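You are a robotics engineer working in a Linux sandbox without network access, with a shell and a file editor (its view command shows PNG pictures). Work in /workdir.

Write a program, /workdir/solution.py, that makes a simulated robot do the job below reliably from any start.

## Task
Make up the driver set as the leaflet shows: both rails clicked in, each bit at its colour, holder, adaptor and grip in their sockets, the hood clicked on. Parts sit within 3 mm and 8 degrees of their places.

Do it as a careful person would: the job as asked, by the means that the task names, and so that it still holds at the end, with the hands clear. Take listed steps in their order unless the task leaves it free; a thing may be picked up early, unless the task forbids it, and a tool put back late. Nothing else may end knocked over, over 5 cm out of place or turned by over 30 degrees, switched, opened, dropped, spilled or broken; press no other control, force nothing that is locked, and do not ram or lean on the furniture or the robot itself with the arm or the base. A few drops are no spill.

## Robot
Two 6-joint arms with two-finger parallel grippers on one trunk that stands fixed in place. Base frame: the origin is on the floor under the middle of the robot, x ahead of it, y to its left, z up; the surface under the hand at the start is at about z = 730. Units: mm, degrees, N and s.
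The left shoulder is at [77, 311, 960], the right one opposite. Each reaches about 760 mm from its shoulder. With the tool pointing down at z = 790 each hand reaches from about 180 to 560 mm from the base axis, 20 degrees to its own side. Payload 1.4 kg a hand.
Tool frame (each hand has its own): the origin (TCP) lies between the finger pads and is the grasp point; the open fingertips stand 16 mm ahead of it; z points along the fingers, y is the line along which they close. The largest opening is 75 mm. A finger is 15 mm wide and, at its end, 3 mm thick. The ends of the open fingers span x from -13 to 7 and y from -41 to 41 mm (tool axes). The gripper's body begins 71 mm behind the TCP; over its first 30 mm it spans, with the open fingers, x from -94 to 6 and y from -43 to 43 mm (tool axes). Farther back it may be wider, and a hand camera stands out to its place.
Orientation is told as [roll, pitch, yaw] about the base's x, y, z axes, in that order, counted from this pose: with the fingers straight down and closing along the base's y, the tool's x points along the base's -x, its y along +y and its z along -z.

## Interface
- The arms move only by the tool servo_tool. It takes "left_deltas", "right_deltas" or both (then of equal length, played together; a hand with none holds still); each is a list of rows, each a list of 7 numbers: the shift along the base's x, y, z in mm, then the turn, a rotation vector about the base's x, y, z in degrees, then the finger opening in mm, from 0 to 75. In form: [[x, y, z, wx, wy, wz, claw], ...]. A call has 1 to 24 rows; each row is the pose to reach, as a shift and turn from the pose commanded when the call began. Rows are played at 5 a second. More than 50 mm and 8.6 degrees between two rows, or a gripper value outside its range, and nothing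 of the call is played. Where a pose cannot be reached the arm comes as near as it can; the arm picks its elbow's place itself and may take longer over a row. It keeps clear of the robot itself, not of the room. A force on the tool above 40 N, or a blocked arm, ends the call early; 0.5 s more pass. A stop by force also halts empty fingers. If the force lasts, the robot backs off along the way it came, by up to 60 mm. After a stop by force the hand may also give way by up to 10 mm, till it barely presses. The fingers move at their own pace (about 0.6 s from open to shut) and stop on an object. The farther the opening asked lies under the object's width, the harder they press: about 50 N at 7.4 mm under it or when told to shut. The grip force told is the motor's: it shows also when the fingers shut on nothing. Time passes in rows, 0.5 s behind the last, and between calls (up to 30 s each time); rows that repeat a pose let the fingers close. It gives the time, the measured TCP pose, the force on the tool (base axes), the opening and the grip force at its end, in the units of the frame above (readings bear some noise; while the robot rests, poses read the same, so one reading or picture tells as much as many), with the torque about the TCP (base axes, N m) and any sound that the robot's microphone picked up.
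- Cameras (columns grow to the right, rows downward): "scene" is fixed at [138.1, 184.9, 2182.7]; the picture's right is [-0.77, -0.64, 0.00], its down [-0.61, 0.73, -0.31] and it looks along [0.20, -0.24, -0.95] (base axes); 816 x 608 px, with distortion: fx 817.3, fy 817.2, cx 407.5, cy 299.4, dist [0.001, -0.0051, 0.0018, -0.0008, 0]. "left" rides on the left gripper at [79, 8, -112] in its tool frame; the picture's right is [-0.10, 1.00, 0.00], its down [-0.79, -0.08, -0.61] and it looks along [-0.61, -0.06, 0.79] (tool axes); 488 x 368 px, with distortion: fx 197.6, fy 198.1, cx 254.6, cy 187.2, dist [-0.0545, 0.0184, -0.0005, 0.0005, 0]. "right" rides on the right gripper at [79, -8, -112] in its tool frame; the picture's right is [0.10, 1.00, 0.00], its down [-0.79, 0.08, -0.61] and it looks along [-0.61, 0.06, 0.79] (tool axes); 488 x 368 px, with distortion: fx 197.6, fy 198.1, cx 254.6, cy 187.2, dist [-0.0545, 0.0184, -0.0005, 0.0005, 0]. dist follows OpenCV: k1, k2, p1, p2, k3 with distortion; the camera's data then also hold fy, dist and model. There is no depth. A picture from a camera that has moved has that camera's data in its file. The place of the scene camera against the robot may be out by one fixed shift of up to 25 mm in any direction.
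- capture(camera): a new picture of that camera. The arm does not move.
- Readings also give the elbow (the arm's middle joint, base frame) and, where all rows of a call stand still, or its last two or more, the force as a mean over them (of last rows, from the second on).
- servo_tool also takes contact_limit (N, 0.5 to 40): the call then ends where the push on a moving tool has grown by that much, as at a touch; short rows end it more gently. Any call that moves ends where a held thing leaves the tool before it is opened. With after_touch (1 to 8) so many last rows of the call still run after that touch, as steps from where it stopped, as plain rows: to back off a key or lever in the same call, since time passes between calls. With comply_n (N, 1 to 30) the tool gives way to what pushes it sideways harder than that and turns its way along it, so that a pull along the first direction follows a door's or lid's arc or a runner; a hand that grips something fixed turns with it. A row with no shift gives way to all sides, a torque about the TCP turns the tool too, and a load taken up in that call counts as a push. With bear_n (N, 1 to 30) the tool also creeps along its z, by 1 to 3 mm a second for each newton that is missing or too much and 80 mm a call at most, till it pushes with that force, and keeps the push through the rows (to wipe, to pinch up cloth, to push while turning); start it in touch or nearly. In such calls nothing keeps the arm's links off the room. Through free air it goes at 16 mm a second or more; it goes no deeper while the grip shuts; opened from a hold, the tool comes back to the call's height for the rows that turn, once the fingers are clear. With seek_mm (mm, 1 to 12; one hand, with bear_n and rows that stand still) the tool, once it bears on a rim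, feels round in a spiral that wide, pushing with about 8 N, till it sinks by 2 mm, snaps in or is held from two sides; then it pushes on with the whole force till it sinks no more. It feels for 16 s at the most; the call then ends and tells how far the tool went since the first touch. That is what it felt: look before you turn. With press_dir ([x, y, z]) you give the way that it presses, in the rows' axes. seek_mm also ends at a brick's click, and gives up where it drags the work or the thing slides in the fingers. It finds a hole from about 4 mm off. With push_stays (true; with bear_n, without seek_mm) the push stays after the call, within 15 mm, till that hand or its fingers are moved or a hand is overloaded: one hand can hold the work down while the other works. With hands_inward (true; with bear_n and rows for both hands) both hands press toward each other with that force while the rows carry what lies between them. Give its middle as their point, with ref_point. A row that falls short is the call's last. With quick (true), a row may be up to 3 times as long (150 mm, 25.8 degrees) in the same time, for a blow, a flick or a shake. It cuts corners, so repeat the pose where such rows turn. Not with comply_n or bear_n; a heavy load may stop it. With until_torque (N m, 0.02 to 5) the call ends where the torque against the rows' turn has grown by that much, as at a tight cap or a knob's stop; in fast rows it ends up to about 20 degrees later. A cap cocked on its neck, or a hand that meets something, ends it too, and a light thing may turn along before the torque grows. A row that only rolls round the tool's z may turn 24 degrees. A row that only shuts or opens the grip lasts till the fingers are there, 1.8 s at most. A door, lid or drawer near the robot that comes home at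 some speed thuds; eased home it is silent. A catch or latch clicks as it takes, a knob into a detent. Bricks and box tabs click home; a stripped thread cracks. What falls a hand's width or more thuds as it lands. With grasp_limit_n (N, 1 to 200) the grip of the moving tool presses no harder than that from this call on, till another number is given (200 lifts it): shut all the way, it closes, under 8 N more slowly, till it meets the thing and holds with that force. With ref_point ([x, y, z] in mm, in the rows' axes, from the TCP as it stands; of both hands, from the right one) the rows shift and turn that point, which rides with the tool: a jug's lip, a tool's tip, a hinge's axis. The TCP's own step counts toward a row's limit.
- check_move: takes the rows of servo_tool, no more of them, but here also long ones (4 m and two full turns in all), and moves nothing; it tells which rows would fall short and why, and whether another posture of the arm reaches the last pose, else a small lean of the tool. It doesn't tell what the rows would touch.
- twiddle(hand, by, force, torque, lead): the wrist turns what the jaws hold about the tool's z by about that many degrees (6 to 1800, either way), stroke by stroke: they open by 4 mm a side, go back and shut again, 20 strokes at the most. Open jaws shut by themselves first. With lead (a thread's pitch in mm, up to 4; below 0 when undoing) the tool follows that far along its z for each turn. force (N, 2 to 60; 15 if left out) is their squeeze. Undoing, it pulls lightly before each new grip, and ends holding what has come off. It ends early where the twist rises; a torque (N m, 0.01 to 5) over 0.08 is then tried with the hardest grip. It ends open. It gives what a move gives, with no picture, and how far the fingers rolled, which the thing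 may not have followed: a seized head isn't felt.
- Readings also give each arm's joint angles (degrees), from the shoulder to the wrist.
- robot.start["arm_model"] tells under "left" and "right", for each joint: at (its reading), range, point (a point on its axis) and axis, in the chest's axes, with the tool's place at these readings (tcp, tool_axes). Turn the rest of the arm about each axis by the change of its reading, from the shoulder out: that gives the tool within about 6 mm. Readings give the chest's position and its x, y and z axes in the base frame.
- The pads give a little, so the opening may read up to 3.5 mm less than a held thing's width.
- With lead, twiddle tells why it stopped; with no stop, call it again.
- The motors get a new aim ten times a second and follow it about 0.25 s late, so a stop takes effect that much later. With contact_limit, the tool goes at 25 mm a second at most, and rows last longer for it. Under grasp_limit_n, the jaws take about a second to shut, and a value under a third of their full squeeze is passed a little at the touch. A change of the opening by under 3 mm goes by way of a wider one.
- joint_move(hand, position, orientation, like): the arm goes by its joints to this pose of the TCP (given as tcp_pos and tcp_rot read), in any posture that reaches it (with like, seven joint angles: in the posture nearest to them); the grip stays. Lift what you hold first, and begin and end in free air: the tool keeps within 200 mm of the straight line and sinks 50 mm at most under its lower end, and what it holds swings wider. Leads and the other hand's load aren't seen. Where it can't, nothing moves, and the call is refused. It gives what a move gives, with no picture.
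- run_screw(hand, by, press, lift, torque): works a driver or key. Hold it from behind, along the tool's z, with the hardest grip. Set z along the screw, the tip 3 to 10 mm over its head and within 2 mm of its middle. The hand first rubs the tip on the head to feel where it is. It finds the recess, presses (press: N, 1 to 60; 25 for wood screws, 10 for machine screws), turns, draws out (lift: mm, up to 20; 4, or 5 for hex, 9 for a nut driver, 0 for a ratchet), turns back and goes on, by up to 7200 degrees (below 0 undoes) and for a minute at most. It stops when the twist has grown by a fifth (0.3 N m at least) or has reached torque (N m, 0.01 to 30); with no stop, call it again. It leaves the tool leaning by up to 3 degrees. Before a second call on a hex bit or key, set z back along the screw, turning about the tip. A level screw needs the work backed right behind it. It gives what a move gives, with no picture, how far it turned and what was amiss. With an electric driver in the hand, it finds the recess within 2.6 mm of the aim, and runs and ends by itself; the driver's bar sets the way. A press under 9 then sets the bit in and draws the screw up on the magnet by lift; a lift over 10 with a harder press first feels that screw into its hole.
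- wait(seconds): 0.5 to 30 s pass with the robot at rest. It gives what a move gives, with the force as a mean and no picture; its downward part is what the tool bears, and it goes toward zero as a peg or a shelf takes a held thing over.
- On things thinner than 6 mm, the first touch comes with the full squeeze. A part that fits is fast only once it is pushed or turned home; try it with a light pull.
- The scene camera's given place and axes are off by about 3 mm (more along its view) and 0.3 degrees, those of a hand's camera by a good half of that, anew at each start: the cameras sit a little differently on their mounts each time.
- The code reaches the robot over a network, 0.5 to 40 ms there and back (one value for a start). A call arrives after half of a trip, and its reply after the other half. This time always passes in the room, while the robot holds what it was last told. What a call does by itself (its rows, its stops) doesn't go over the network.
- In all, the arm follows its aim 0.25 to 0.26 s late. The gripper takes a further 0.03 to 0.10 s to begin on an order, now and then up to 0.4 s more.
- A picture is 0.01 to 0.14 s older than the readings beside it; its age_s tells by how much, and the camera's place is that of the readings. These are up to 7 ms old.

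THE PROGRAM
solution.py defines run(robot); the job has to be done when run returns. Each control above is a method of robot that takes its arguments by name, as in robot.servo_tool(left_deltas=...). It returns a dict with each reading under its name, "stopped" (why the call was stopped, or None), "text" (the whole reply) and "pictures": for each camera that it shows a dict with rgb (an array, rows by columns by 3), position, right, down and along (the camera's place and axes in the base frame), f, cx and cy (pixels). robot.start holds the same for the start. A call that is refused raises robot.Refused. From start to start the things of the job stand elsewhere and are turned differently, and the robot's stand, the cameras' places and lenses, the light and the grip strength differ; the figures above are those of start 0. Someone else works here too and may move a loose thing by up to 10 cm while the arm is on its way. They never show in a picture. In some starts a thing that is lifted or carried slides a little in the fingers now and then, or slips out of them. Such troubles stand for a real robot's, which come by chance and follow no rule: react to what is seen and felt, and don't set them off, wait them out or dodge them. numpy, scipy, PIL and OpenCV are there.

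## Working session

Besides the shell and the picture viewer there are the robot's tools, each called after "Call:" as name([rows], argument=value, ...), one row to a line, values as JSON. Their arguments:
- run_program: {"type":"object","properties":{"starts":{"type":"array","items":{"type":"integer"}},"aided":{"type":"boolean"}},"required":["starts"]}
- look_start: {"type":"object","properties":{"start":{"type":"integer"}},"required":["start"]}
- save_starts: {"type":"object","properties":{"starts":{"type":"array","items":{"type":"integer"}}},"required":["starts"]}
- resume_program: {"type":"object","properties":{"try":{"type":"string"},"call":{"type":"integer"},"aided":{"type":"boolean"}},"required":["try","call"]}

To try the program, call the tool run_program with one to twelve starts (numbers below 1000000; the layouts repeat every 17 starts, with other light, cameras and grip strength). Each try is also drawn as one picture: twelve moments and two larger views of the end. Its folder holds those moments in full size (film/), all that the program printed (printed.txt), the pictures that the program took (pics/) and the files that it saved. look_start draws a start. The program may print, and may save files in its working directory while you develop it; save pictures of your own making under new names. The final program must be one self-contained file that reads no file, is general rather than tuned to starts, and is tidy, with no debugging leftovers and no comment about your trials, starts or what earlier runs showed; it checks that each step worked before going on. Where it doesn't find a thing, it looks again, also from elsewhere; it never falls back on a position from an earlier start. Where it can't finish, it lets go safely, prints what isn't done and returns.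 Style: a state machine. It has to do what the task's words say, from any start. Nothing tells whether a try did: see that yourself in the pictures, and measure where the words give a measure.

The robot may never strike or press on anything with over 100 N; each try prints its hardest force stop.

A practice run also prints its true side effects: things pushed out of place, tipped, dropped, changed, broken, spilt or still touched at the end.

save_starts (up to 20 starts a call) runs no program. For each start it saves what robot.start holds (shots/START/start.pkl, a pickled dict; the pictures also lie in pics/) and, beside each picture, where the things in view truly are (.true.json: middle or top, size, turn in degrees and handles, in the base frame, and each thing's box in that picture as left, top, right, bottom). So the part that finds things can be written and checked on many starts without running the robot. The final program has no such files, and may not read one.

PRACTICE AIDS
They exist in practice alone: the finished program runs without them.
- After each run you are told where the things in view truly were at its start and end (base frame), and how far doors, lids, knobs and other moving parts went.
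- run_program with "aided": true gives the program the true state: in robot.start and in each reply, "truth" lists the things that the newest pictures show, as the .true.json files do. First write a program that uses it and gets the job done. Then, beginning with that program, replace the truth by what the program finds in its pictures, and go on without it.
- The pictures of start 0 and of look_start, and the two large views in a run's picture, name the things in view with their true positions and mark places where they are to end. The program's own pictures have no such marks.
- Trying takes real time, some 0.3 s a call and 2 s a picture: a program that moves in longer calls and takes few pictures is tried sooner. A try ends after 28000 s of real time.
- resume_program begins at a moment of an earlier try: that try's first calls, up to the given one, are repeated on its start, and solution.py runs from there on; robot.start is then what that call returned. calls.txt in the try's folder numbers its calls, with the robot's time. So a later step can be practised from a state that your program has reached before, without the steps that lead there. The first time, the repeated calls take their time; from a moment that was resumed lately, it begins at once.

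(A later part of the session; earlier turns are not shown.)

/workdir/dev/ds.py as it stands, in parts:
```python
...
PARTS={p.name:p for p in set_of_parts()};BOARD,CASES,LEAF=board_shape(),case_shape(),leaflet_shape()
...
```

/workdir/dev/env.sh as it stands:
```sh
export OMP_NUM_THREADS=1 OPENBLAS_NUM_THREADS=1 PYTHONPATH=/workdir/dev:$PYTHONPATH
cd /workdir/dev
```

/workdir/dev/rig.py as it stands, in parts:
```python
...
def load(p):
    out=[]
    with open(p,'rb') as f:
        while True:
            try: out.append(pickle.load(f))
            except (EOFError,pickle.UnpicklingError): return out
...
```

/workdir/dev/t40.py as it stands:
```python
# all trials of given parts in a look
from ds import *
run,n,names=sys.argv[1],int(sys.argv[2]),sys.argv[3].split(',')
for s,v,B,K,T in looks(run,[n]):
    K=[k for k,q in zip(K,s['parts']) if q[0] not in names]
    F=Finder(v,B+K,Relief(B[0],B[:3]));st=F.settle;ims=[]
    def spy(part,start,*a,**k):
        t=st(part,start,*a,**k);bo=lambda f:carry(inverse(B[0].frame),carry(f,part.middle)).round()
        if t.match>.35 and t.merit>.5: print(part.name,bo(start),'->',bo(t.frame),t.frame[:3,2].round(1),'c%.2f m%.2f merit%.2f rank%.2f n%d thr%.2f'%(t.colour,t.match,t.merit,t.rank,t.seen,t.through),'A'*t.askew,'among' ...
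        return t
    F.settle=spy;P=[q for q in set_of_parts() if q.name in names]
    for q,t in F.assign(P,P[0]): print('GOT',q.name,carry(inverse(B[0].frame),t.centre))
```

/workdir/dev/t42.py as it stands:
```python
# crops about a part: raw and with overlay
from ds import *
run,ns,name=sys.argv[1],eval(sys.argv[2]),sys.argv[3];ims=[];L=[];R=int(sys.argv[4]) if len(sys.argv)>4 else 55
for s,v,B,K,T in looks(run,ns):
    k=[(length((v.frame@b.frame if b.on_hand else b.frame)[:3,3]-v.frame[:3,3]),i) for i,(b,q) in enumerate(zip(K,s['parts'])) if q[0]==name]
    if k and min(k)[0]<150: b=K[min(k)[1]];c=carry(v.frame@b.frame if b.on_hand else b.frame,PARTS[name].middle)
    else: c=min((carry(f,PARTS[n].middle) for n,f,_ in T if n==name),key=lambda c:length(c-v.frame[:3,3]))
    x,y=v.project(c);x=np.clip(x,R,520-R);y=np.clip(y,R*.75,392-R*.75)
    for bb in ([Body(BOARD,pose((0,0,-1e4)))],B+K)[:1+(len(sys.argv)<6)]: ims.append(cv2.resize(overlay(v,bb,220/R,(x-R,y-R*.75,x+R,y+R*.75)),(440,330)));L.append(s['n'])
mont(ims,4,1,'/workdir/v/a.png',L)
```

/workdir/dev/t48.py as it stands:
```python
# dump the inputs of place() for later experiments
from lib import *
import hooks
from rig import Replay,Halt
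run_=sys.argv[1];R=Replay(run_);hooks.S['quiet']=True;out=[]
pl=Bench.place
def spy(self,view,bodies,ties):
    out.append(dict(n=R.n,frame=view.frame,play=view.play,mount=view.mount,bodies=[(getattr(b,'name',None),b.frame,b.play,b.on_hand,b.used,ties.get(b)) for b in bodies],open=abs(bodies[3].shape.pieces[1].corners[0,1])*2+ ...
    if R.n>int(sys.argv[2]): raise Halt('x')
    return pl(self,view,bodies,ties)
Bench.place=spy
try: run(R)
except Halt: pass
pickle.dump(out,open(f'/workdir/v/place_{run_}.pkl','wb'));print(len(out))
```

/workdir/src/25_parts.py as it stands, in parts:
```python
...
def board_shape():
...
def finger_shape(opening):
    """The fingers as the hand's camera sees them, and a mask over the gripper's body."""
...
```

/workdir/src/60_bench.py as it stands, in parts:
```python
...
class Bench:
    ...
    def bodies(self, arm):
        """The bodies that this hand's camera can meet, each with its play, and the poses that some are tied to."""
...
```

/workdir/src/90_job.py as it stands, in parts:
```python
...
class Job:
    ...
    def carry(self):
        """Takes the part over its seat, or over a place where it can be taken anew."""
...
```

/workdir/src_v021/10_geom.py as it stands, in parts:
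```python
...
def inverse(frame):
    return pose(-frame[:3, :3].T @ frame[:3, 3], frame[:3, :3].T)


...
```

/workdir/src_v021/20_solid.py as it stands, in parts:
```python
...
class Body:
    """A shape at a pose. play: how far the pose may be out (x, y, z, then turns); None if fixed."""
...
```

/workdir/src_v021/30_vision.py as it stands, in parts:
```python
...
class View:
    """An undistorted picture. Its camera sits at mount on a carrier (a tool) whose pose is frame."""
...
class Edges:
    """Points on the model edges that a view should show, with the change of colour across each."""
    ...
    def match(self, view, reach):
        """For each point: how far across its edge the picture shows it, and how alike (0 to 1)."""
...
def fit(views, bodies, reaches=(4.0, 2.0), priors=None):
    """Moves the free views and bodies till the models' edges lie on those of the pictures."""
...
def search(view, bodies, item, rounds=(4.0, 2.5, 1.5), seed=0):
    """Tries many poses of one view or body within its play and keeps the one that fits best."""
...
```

View /workdir/v/a.png

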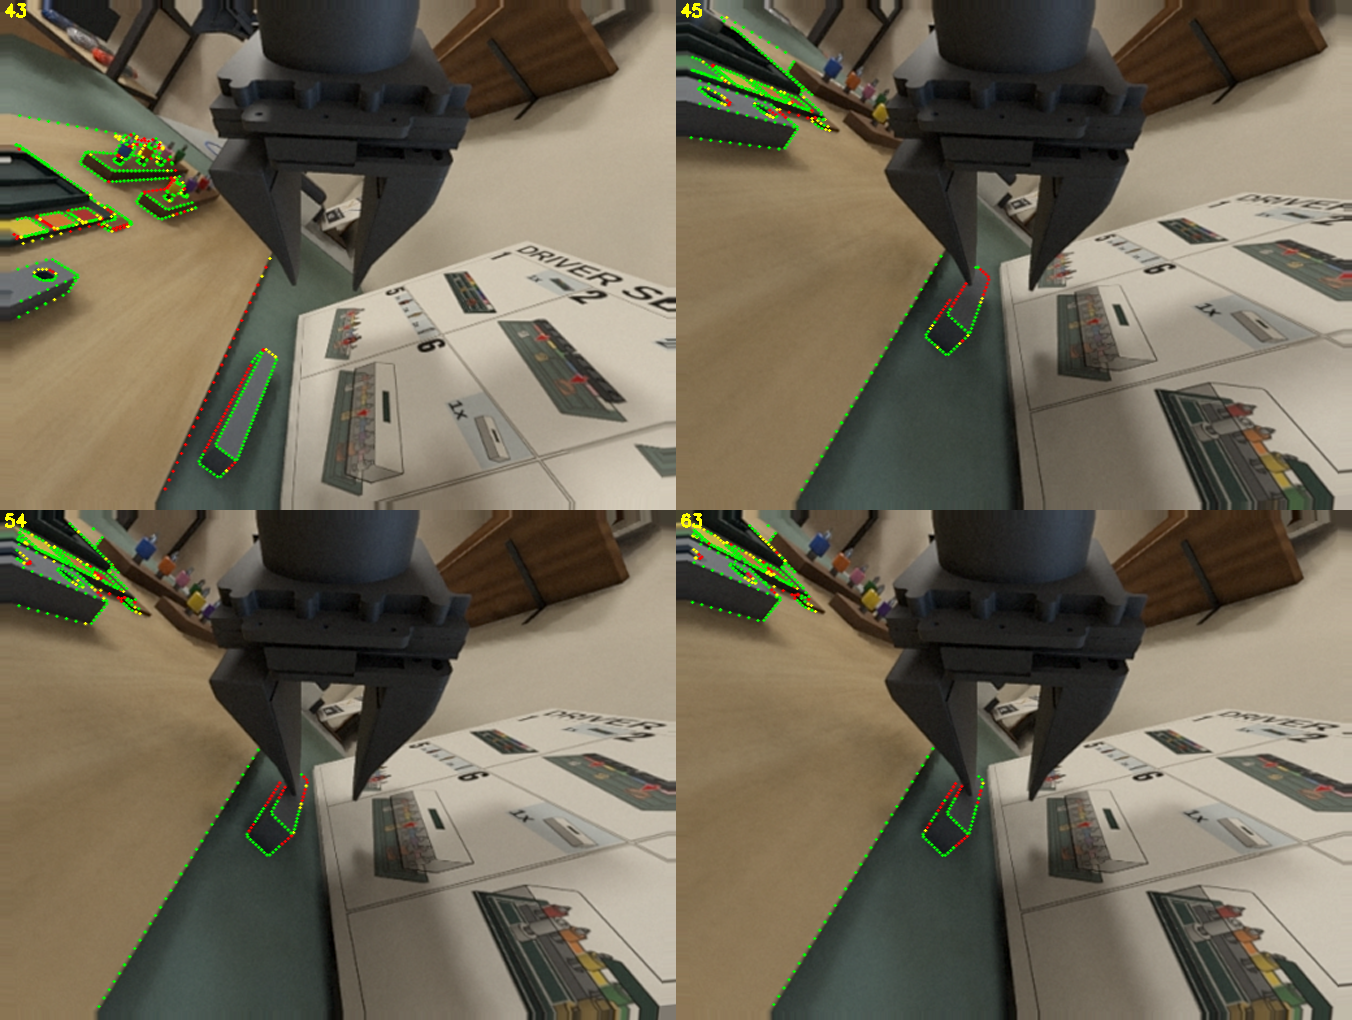

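```bash
cd /workdir; . dev/env.sh; rm -rf /workdir/src_v022; cp -r /workdir/src /workdir/src_v022; (python3 t48.py 022_start14 110; python3 t48.py 022_start8 125) & python3 t48.py 022_start31 52; wait
cat > t49.py <<'E'
from ds import *
def variant(view,bodies,ties,reaches,always):
    before,play={i:i.frame for i in [view]+bodies},view.play
    if always or np.trace(np.linalg.inv(play)[:3,:3])>12: search(view,bodies,view,(4.,2.5,1.5),0)
    fit([view],bodies,reaches,{**before,**ties})
    E=Edges(view,bodies);off,al=E.match(view,10.);k=(E.owner==0)&(abs(E.local[:,0]-180)<.1)
    return (bodies[0].seen*bodies[0].match+bodies[1].seen*bodies[1].match)/max(bodies[0].seen+bodies[1].seen,1e-6),np.median(off[k]) if k.any() else 0
B2=board_shape();B2.trust[B2.trust==.5]=2
for run in sys.argv[1].split(','):
    C=load(f'/workdir/runs/{run}/calls.pkl')
    for d in pickle.load(open(f'/workdir/v/place_{run}.pkl','rb')):
        pic=list(C[d['n']][2]['pictures'].values())[0];res=[]
        x=carry(inverse(d['bodies'][0][1]),d['frame'][:3,3])
        if x[0]<float(sys.argv[2]): continue
        for bd,reaches,always in ((BOARD,(4,2,1.5),0),(BOARD,(8,4,2,1.5),0),(B2,(8,4,2,1.5),0)):
            v=View(pic,d['frame'],d['mount']);v.play=d['play'];fs=finger_shape(d['open'])
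            B=[];ties={}
            for k,(n,f,p,oh,u,t) in enumerate(d['bodies']):
                B.append(Body([bd,CASES,LEAF,fs][k] if k<4 else (PARTS[n].held_shape if oh else PARTS[n].shape),f,p,oh,u))
                if t is not None: ties[B[-1]]=t
            m,n=variant(v,B,ties,reaches,always);res.append((m,n,carry(inverse(B[0].frame),v.frame[:3,3])))
        print(run[9:],d['n'],x.round(),*['| %.2f e%.1f %s'%(m,n,(p-x).round(1)) for m,n,p in res])
E
python3 t49.py 022_start14,022_start31,022_start8 140 | sed 's/  */ /g'
```

```text
17
26
42
14 31 [165. -13. 118.] | 0.83 e0.1 [-0.3 -2.7 -1.7] | 0.83 e0.0 [-0.1 -2.8 -1.7] | 0.85 e0.0 [-0.3 -3.2 -1.4]
14 41 [177. 30. 125.] | 0.67 e4.9 [-0.8 -0.2 -5.4] | 0.67 e5.1 [-0.7 -0.1 -5.6] | 0.74 e0.1 [-0.2 0.1 1.4]
14 43 [183. 4. 113.] | 0.81 e1.9 [-1.7 4.3 -2. ] | 0.80 e2.0 [-1.7 4.4 -2.1] | 0.87 e0.1 [-0.7 2.5 -0.2]
14 45 [206. 4. 31.] | 0.93 e-0.0 [-2.1 -2. 3.5] | 0.94 e-0.0 [-2.1 -2.3 3.5] | 0.95 e0.0 [-2. -2.4 3.3]
14 54 [208. 6. 28.] | 0.92 e0.0 [ 3.1 -2.5 2.9] | 0.92 e0.0 [ 3.1 -2.5 2.9] | 0.94 e0.0 [ 3.1 -2.6 2.9]
14 63 [211. 4. 31.] | 0.91 e-0.0 [ 0.8 -0.9 -0.5] | 0.92 e-0.0 [ 0.8 -0.9 -0.5] | 0.94 e-0.0 [ 0.8 -0.9 -0.5]
14 75 [190. -20. 119.] | 0.89 e0.0 [ 0.4 -0.1 1.1] | 0.88 e0.0 [ 0.4 -0. 1. ] | 0.90 e0.0 [ 0.4 -0.2 1.1]
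14 77 [207. -20. 31.] | 0.93 e0.1 [-0.3 1.2 -0.5] | 0.92 e0.0 [-0.3 1.2 -0.5] | 0.93 e0.0 [-0.2 0.8 -0.6]
14 86 [213. -21. 29.] | 0.94 e-0.1 [ 0.6 -0.1 1.4] | 0.95 e-0.1 [ 0.6 -0.6 1.6] | 0.96 e0.0 [ 0.6 -0.3 1.4]
14 95 [212. -19. 30.] | 0.95 e-0.1 [ 1.7 -1.6 0.7] | 0.94 e-0.0 [ 1.7 -1.6 0.7] | 0.96 e0.0 [ 1.7 -1.5 0.5]
14 107 [191. -20. 122.] | 0.89 e0.1 [ 0.6 -2.2 0.2] | 0.88 e0.1 [ 0.6 -2.2 0.2] | 0.89 e0.1 [ 0.6 -2.6 0.4]
31 31 [155. 5. 126.] | 0.72 e0.1 [0.2 0.6 0.1] | 0.72 e0.2 [0.1 0.7 0. ] | 0.76 e0.0 [-0.3 0.2 0.3]
31 39 [185. -19. 119.] | 0.89 e0.1 [-1.1 1.3 -1.3] | 0.89 e0.1 [-1.1 1.4 -1.3] | 0.91 e0.0 [-1.2 0.9 -1.2]
31 41 [197. -20. 18.] | 0.91 e0.0 [-2.3 -0.5 1.1] | 0.91 e0.0 [-2.3 -0.4 1.1] | 0.92 e0.0 [-2.3 -0.6 1.1]
31 47 [198. -22. 16.] | 0.92 e0.0 [0.8 0.8 0. ] | 0.90 e0.0 [ 0.8 0.9 -0. ] | 0.91 e0.0 [0.9 0.6 0. ]
31 57 [195. -22. 95.] | 0.92 e0.0 [ 0.8 -3. -0.7] | 0.93 e0.0 [ 0.8 -3. -0.7] | 0.94 e0.0 [ 0.8 -3.3 -0.6]
8 116 [193. 35. 118.] | 0.88 e0.1 [-2. 0.5 -1.3] | 0.87 e0.1 [-2. 0.8 -1.3] | 0.88 e0.0 [-1.9 0.4 -1.2]
8 118 [202. 36. 19.] | 0.91 e-0.0 [-0.1 0.6 -0.6] | 0.91 e0.0 [-0.1 0.6 -0.5] | 0.93 e-0.0 [-0.1 0.5 -0.5]
8 122 [202. 35. 15.] | 0.92 e0.0 [ 0.1 0. -0.5] | 0.92 e0.0 [ 0.1 0. -0.4] | 0.93 e0.0 [ 0.1 -0.2 -0.3]
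8 129 [195. 35. 97.] | 0.89 e0.0 [ 0.8 -3.1 -0.7] | 0.89 e0.0 [ 0.8 -3.1 -0.7] | 0.91 e0.0 [ 0.8 -3.1 -0.7]
```

```bash
cd /workdir; . dev/env.sh; python3 t40.py 022_start14 33 rail | sort -k1,1 | cut -c1-150 | head -30;  python3 t42.py 022_start14 '[15,25,27,33]' rail 45 >/dev/null
```

```text
GOT rail [ 70.86 -27.43   7.12]
GOT rail [190.64  11.74   5.42]
rail [ 69. -55.   7.] -> [ 71. -50.   7.] [-0.  0.  1.] c0.99 m0.62 merit1.11 rank2.39 n115 thr0.00   False
rail [ 69. -55.   7.] -> [ 71. -50.   7.] [-0.  0.  1.] c0.99 m0.62 merit1.11 rank2.39 n115 thr0.00   False
rail [ 69. -55.   7.] -> [ 71. -57.   7.] [-0.  0. -1.] c0.96 m0.61 merit1.00 rank2.01 n46 thr0.00   False
rail [ 69. -55.   7.] -> [ 71. -57.   7.] [-0.  0. -1.] c0.96 m0.61 merit1.00 rank2.01 n46 thr0.00   False
rail [ 71. -27.   7.] -> [ 71. -27.   7.] [ 0. -0.  1.] c1.01 m0.78 merit1.28 rank2.82 n213 thr0.00   True
rail [ 71. -27.   7.] -> [ 71. -27.   7.] [ 0. -0.  1.] c1.01 m0.78 merit1.28 rank2.82 n213 thr0.00   True
rail [ 71. -27.   7.] -> [ 71. -27.   7.] [-0. -0. -1.] c0.98 m0.88 merit1.27 rank2.70 n133 thr0.00   True
rail [ 71. -27.   7.] -> [ 71. -27.   7.] [-0. -0. -1.] c0.98 m0.88 merit1.27 rank2.70 n133 thr0.00   True
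rail [ 71. -27.   8.] -> [ 69. -28.   8.] [ 1. -0.  0.] c1.05 m0.41 merit0.86 rank2.07 n130 thr0.00   False
rail [ 71. -27.   8.] -> [ 69. -28.   8.] [ 1. -0.  0.] c1.05 m0.41 merit0.86 rank2.07 n130 thr0.00   False
rail [ 71. -27.   8.] -> [ 70. -27.   8.] [-1.  0.  0.] c1.00 m0.40 merit0.85 rank2.15 n192 thr0.00   False
rail [ 71. -27.   8.] -> [ 70. -27.   8.] [-1.  0.  0.] c1.00 m0.40 merit0.85 rank2.15 n192 thr0.00   False
rail [185.  -0.   8.] -> [189.   3.   8.] [-1.   0.1  0. ] c0.96 m0.38 merit0.56 rank1.72 n124 thr0.00   False
rail [186.   3.   8.] -> [192.  14.   8.] [ 1.  -0.2 -0. ] c0.93 m0.54 merit0.56 rank1.69 n78 thr0.00   False
rail [186.   3.   8.] -> [192.  14.   8.] [-1.   0.2 -0. ] c0.87 m0.39 merit0.52 rank1.67 n117 thr0.00   False
rail [189.  12.   4.] -> [190.  12.   5.] [0.4 0.  0.9] c1.15 m0.68 merit1.09 rank2.37 n104 thr0.00 A  True
rail [189.  12.   4.] -> [191.  12.   5.] [-0.4  0.  -0.9] c1.08 m0.83 merit1.15 rank2.38 n70 thr0.00 A  True
rail [189.  12.   5.] -> [188.  12.   6.] [-0.9  0.3  0.4] c1.09 m0.50 merit0.88 rank2.10 n114 thr0.16 A  False
rail [189.  12.   5.] -> [191.  12.   4.] [ 0.9 -0.3 -0.4] c1.09 m0.74 merit1.10 rank2.22 n55 thr0.17 A  True
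rail [192.  14.   4.] -> [192.  12.   3.] [ 0.9 -0.3 -0.4] c1.09 m0.72 merit1.08 rank2.18 n54 thr0.18 A  True
rail [192.  14.   4.] -> [192.  13.   4.] [-0.9  0.3  0.4] c1.10 m0.50 merit0.89 rank2.12 n116 thr0.11 A  False
rail [192.  14.   4.] -> [193.  12.   4.] [-0.4  0.  -0.9] c1.08 m0.77 merit1.09 rank2.31 n75 thr0.00 A  True
rail [192.  14.   4.] -> [193.  13.   3.] [ 0.4 -0.   0.9] c1.16 m0.69 merit0.67 rank1.77 n55 thr0.00 A  False
rail [209.  24.  -2.] -> [209.  17.  -2.] [ 1.  -0.2 -0. ] c0.91 m0.56 merit0.96 rank2.08 n73 thr0.00   True
rail [209.  24.  -2.] -> [209.  17.  -2.] [-1.   0.1  0. ] c0.84 m0.37 merit0.74 rank1.86 n110 thr0.00   False
rail [209.  24.  -3.] -> [214.  18.  -3.] [-0.  0. -1.] c0.73 m0.48 merit0.74 rank1.80 n71 thr0.00   False
```

View /workdir/v/a.png

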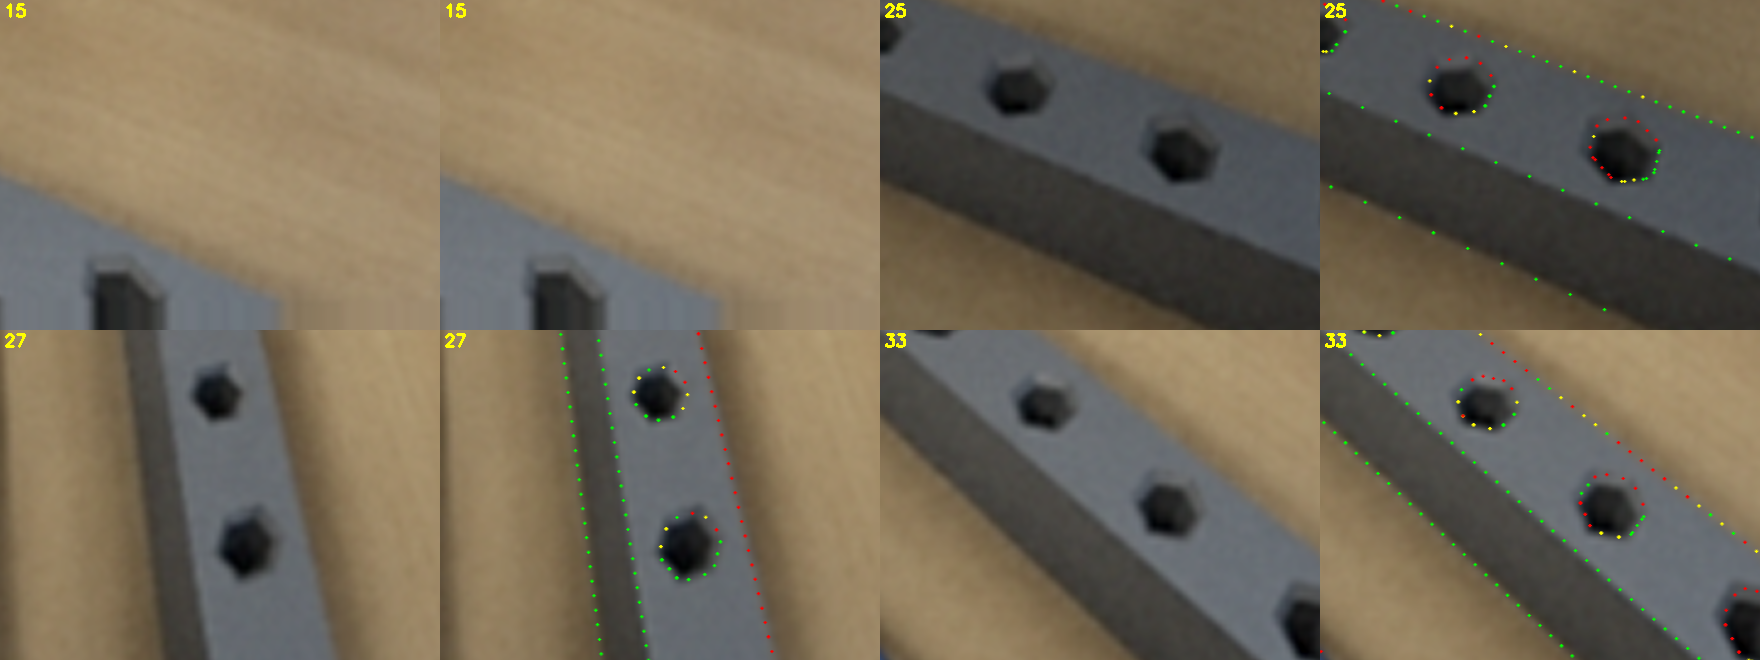

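```bash
cd /workdir; wc -l src/*.py; cat dev/limit.txt; cat src/05_dev.py src/10_geom.py src/20_solid.py src/25_parts.py
```

```text
     1 src/05_dev.py
    94 src/10_geom.py
   104 src/20_solid.py
   116 src/25_parts.py
   298 src/30_vision.py
    99 src/32_relief.py
   215 src/34_kinds.py
   258 src/36_finder.py
    82 src/40_chain.py
   249 src/50_arm.py
   234 src/60_bench.py
   128 src/70_plan.py
   102 src/80_hands.py
   362 src/90_job.py
  2342 total
dict(setbacks=4,calls=170,real=2700)
import sys; sys.path.insert(0, "/workdir/dev"); from hooks import log, shot, wrap, finish, halt  #D
import collections
import copy
import enum
import functools
import itertools

import cv2
import numpy as np
from scipy.linalg import block_diag
from scipy.optimize import linprog
from scipy.spatial.transform import Rotation
from scipy.stats import qmc

# ---------------------------------------------------------------------------------------------
# Geometry. Poses are 4 x 4 matrices; lengths are in mm and angles in degrees.
# ---------------------------------------------------------------------------------------------

EX, EY, EZ = np.eye(3)
TOOL_DOWN = np.diag([-1.0, 1.0, -1.0])


def turn(vector):
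    return cv2.Rodrigues(np.radians(np.asarray(vector, float)))[0]


def turn_of(matrix):
    return np.degrees(Rotation.from_matrix(matrix).as_rotvec())


def pose(place=(0, 0, 0), axes=None):
    out = np.eye(4)
    out[:3, 3] = place
    if axes is not None:
        out[:3, :3] = axes
    return out


def inverse(frame):
    return pose(-frame[:3, :3].T @ frame[:3, 3], frame[:3, :3].T)


def carry(frame, points):
    return np.asarray(points, float) @ frame[:3, :3].T + frame[:3, 3]


def carry_each(frames, points):
    """The points as each of many frames carries them."""
    return np.float32(points) @ np.float32(frames[:, :3, :3]).swapaxes(1, 2) + np.float32(frames[:, None, :3, 3])


def shifted(frames, shift):
    out = np.array(frames)
    out[..., :3, 3] += shift
    return out


def level_poses(places, headings):
    """Every heading at every place."""
    turns = np.array([pose(axes=turn(EZ * heading)) for heading in headings])
    return shifted(np.tile(turns, (len(places), 1, 1)), np.repeat(places, len(turns), axis=0))


def lattice(*ranges):
    return np.stack(np.meshgrid(*ranges, indexing="ij"), -1).reshape(-1, len(ranges)).astype(float)


def nudged(frame, step):
    """The frame shifted by step[:3] and turned about its own origin by step[3:], in base axes."""
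    return pose(frame[:3, 3] + step[:3], turn(step[3:]) @ frame[:3, :3])


def step_between(start, end):
    return np.r_[end[:3, 3] - start[:3, 3], turn_of(end[:3, :3] @ start[:3, :3].T)]


def length(vector):
    return float(np.linalg.norm(vector))


def unit(vector):
    return vector / np.maximum(np.linalg.norm(vector, axis=-1, keepdims=True), 1e-9)


def azimuth(vector):
    return float(np.degrees(np.arctan2(vector[1], vector[0])))


def angle_between(a, b):
    return float(np.degrees(np.arccos(np.clip(unit(a) @ unit(b), -1, 1))))


def tool_axes(heading, lean, roll=0.0):
    """A tool that leans forward along the heading and is then rolled about its fingers."""
    return turn(EZ * heading) @ turn(-EY * lean) @ turn(EZ * roll) @ TOOL_DOWN


# ---------------------------------------------------------------------------------------------
# Solid models: everything is made of convex pieces of one colour each.
# ---------------------------------------------------------------------------------------------

class Piece:
    """A convex solid between two rings of corners, with the colours that its faces show upward and sideways.
    The edges of a piece of trust 0 are not used."""

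    def __init__(self, low, high, colour, side=None, trust=1.0):
        low, high = np.asarray(low, float), np.asarray(high, float)
        count = len(low)
        self.corners = np.vstack([low, high])
        self.trust = trust
        here, ahead = np.arange(count), np.roll(np.arange(count), -1)
        walls = np.cross(high[ahead] - low, high - low[ahead])
        caps = [np.cross(ring - ring.mean(0), ring[ahead] - ring.mean(0)).sum(0) for ring in (low, high)]
        normals = unit(np.vstack([walls, caps]))
        centres = np.vstack([(low + high + low[ahead] + high[ahead]) / 4, low.mean(0), high.mean(0)])
        outward = np.sign(np.sum(normals * (centres - self.corners.mean(0)), axis=1))
        self.normals = normals * outward[:, None]
        self.offsets = np.sum(self.normals * centres, axis=1)
        self.colours = np.array([colour if side is None else side, colour], float)
        self.ends = np.vstack([np.c_[here, ahead], np.c_[here, ahead] + count, np.c_[ahead, ahead + count]])
        self.faces = np.vstack([np.c_[here, np.full(count, count)], np.c_[here, np.full(count, count + 1)],
                                np.c_[here, ahead]])
        self.sharp = np.r_[np.ones(2 * count, bool), np.full(count, count < 9)]

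    def samples(self):
        """Points well inside, the more the larger the piece looks."""
        low, high = self.corners.min(0), self.corners.max(0)
        rim = np.minimum(1.6, (high - low) / 2.1)
        points = low + rim + (high - low - 2 * rim) * qmc.Halton(3, scramble=False).random(120)[1:]
        inside = (points @ self.normals.T < self.offsets - 0.8 * np.abs(self.normals) @ rim).all(1)
        return points[inside][:int(min(np.prod(np.sort(high - low)[1:]) / 14, 40))]


def box(x, y, z, colour, side=None, trust=1.0):
    ring = np.array([(x[0], y[0]), (x[1], y[0]), (x[1], y[1]), (x[0], y[1])], float)
    return Piece(np.c_[ring, [z[0]] * 4], np.c_[ring, [z[1]] * 4], colour, side, trust)


def rod(width, z, colour, side=None, at=(0, 0), trust=1.0):
    """An upright cylinder, or a cone if two widths are given."""
    angles = np.arange(16) * np.pi / 8
    ring = np.c_[np.cos(angles), np.sin(angles)] * 0.5064
    low, high = (np.c_[ring * w + at, [h] * 16] for w, h in zip(np.broadcast_to(width, 2), z))
    return Piece(low, high, colour, side, trust)


def hexagon(flats, z, colour, side=None, at=(0, 0), trust=1.0, corner=0.0):
    """An upright hexagonal prism with a corner in the given direction."""
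    angles = np.radians(np.arange(6) * 60 + corner)
    ring = np.c_[np.cos(angles), np.sin(angles)] * flats / np.sqrt(3) + at
    return Piece(np.c_[ring, [z[0]] * 6], np.c_[ring, [z[1]] * 6], colour, side, trust)


def about(middle, size):
    return middle - size / 2, middle + size / 2


class Shape:
    """Pieces that move together. Clear ones take up room, but do not show."""

    def __init__(self, pieces, clear=()):
        self.pieces, self.bulk = pieces, pieces + list(clear)
        first_face = np.cumsum([0] + [len(p.normals) for p in pieces])
        self.first_corner = np.cumsum([0] + [len(p.corners) for p in pieces])[:-1]
        self.corners = np.vstack([p.corners for p in pieces])
        self.normals = np.vstack([p.normals for p in pieces])
        self.offsets = np.concatenate([p.offsets for p in pieces])
        self.ends = np.vstack([p.corners[p.ends] for p in pieces])
        self.faces = np.vstack([p.faces + first for p, first in zip(pieces, first_face)])
        self.sharp = np.concatenate([p.sharp for p in pieces])
        self.trust = np.concatenate([np.full(len(p.ends), p.trust) for p in pieces])

    def edge_points(self, spacing):
        points = np.vstack([np.linspace(a, b, int(length(b - a) / spacing) + 2)
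                            for piece in self.bulk for a, b in piece.corners[piece.ends]])
        return points[np.unique(np.floor(points / (0.75 * spacing)), axis=0, return_index=True)[1]]

    def cloud(self):
        """Points for finding out what the shape would run into."""
        return self.edge_points(8.0)

    def skin(self):
        """Closer points, for finding out how it would lie."""
        return self.edge_points(2.0)


class Body:
    """A shape at a pose. play: how far the pose may be out (x, y, z, then turns); None if fixed."""

    def __init__(self, shape, frame, play=None, on_hand=False, used=True):
        self.shape, self.frame, self.play, self.on_hand, self.used = shape, frame, play, on_hand, used
        self.seen = self.match = 0.0
        self.spread = None

    def backdrop(self):
        """A stand-in that only hides what lies behind it."""
        return Body(self.shape, self.frame, None, self.on_hand, False)


# ---------------------------------------------------------------------------------------------
# The things of the job. The board's and the case's origin is under the middle of the case, with
# the colour patches toward +x; a part's origin is the middle of its foot.
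# ---------------------------------------------------------------------------------------------

WOOD, BROWN, BROWN_SIDE = (175, 145, 95), (120, 85, 54), (70, 43, 21)
TEAL, TEAL_SIDE, DARK, STEEL = (25, 41, 42), (15, 24, 22), (18, 17, 16), (42, 34, 26)
UNKNOWN = (78, 100, 92)                     # taken for whatever no model covers: the table's colour
COLOURS = {"red": ((171, 38, 38), (110, 17, 12)), "orange": ((219, 110, 45), (142, 58, 14)),       # top, side
           "yellow": ((224, 188, 36), (158, 120, 14)), "green": ((45, 108, 45), (39, 86, 32)),
           "blue": ((34, 68, 135), (27, 46, 90)), "purple": ((83, 49, 115), (52, 27, 63)),
           "pink": ((215, 126, 143), (155, 80, 90)), "white": ((225, 222, 205), (180, 172, 150))}
BIT_PLACES = dict(zip(COLOURS, (80.0, 58.0, 36.0, 14.0, -14.0, -36.0, -58.0, -80.0)))
RACK_HOLES = [(x, y) for x in (-20, 40) for y in (180, 220, 260, 300)]
STAND_HOLES = [(-35, -180), (-35, -235)]
BOARD_X, BOARD_Y, BOARD_THICK = (-100, 180), (-400, 400), 10.0
PLATE, RAIL_X, SOCKET_X, LIP_X = 5.9, 7.0, -16.5, -5.0


def spot(width, height, at=(0, 0), trust=1.0):
    """A round hole, as it looks from above."""
    return rod(width, (height, height + 0.05), DARK, None, at, trust)


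def board_shape():
    pieces = [box(BOARD_X, BOARD_Y, (-BOARD_THICK, 0), WOOD, (120, 90, 50), 0.5),
              box(about(-87, 14), about(333.5, 107), (0, 0.05), (205, 200, 190)),
              box(about(-35, 28), about(-207.5, 105), (0, 13.9), BROWN, BROWN_SIDE)]
    pieces += [box(about(x, 28), about(240, 170), (0, 13.9), BROWN, BROWN_SIDE) for x in (-20, 40)]
    pieces += [spot(8.5, 13.9, at) for at in RACK_HOLES + STAND_HOLES]
    for a, b in itertools.product((1, -1), repeat=2):
        pieces += [box(sorted((a * 50, a * 25)), sorted((b * 113, b * 105)), (0, 3.2), BROWN, BROWN_SIDE),
                   box(sorted((a * 50, a * 42)), sorted((b * 113, b * 88)), (0, 3.2), BROWN, BROWN_SIDE)]
    return Shape(pieces)


def case_shape():
    pieces = [box(about(0, 82), about(0, 208), (0, PLATE), TEAL, TEAL_SIDE)]
    pieces += [box(about(34.1, 13.2), about(y, 17.3), (PLATE, PLATE + 0.05), COLOURS[name][0])
               for name, y in BIT_PLACES.items()]
    for y, top, side in ((60, (170, 170, 170), (35, 50, 52)), (0, (160, 135, 45), (35, 42, 20))):
        at = (SOCKET_X, y)
        pieces += [rod(15, (PLATE, 17.9), side, None, at, 0), rod(15, (17.9, 18.9), top, side, at),
                   hexagon(7, (18.9, 18.95), DARK, None, at)]
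    at, top, side = (SOCKET_X, -60.1), (190, 90, 55), (120, 50, 28)
    pieces += [rod(25.3, (PLATE, 15.5), top, side, at, 0.3), rod(25.3, (15.5, 17.5), top, side, at),
               rod(21.2, (17.5, 17.55), (95, 38, 20), None, at)]
    walls = [((-32, -30), (-97.5, 97.5), 12.1), ((20, 22), (-97.5, 97.5), 12.1), ((-32, 22), (95.5, 97.5), 12.1),
             ((-32, 22), (-97.5, -95.5), 12.1), ((-3.4, -1.4), (-93, 93), 11), ((15.4, 17.4), (-93, 93), 11)]
    pieces += [box(x, y, (PLATE, top), TEAL, (19, 36, 41), 0.3) for x, y, top in walls]
    return Shape(pieces)


def rail_shape():
    holes = [hexagon(8, (14, 14.05), (25, 25, 27), None, (x, 0), corner=30) for x in (-33, -11, 11, 33)]
    return Shape([box(about(0, 88), about(0, 16), (0, 14), (98, 101, 101), (56, 53, 48))] + holes)


def bit_shape(colours):
    return Shape([rod(6.9, (0, 23), STEEL, trust=0.6), rod(11.9, (23, 37.7), *colours),
                  rod((6.6, 4.5), (37.7, 49.5), (75, 68, 58), trust=0.1)])


def held_bit_shape(colours):
    """Between the fingers its top is in shade and its shank mirrors the board."""
    return Shape([rod(6.9, (0, 23), (88, 78, 62), trust=0.4), rod(11.9, (23, 37.7), (42, 38, 38), colours[1]),
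                  rod((6.6, 4.5), (37.7, 49.5), DARK, trust=0.3)])


def holder_shape():
    """Its body mirrors what is around it; the shank and the hole in its top show best."""
    return Shape([rod(6.9, (0, 22), (50, 38, 24)), rod(12, (22, 53), (127, 105, 73), trust=0.15),
                  rod(12, (53, 54), (225, 220, 205), (127, 105, 73), trust=0.4), spot(7.2, 54, trust=1.5)])


def adaptor_shape():
    return Shape([rod(7, (0, 21.7), (98, 62, 12)), rod(12.8, (21.7, 34.9), (160, 130, 45), (105, 69, 13)),
                  rod(7.2, (34.9, 45), (180, 155, 65), (103, 66, 11), trust=0.1)])


def grip_shape():
    orange = (125, 51, 23)
    return Shape([rod((17, 20.3), (0, 5), orange), rod(20.3, (5, 13), orange), rod(20.6, (13, 25), (18, 16, 15)),
                  rod(20.3, (25, 28), orange), rod((20.3, 14.5), (28, 37), orange),
                  rod(10.9, (37, 50), (150, 165, 185), (55, 60, 58)), spot(7, 50)])


def hood_shape():
    """The clear walls hardly show; its red rim and its label do."""
    red, rim = (150, 70, 50), (0, 1.7)
    return Shape([box((-101, 101), (-29.7, -27.7), rim, red), box((-101, 101), (27.7, 29.7), rim, red),
                  box((-101, -99), (-29.7, 29.7), rim, red), box((99, 101), (-29.7, 29.7), rim, red),
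                  box(about(0, 61), about(0, 16.4), (60.1, 60.2), (52, 72, 76))],
                 [box(about(x, 25), about(0, 58), (0, 60), DARK) for x in np.arange(-87.5, 88, 25)])


def leaflet_shape():
    """The sloping sheet; its origin is the middle of its lower edge."""
    sheet, stand = (Piece(*([(x, y, z) for x, z in ((0, 0), (148, 261), (149, 261), (back, 0))] for y in (-212, 212)),
                          (215, 210, 195)) for back in (1, 149))
    return Shape([sheet], [stand])


def finger_shape(opening):
    """The fingers as the hand's camera sees them, and a mask over the gripper's body."""
    grey = (52, 52, 54)
    pieces = [box((-100, 12), about(0, max(96, opening + 60)), (-135, -44), grey, None, 0)]
    for s in (1, -1):
        rings = [[(near, s * (opening / 2 + inner), z), (near, s * (opening / 2 + outer), z),
                  (far, s * (opening / 2 + outer), z), (far, s * (opening / 2 + inner), z)]
                 for z, near, far, inner, outer in ((14.1, 7.6, -4.3, -0.4, 2.5), (-12.2, 7.3, -28.3, 0.2, 7.3),
                                                    (-44.5, 6.7, -60, 1.0, 21.3))]
        pieces += [Piece(rings[0], rings[1], grey), Piece(rings[1], rings[2], grey)]
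    return Shape(pieces)
```

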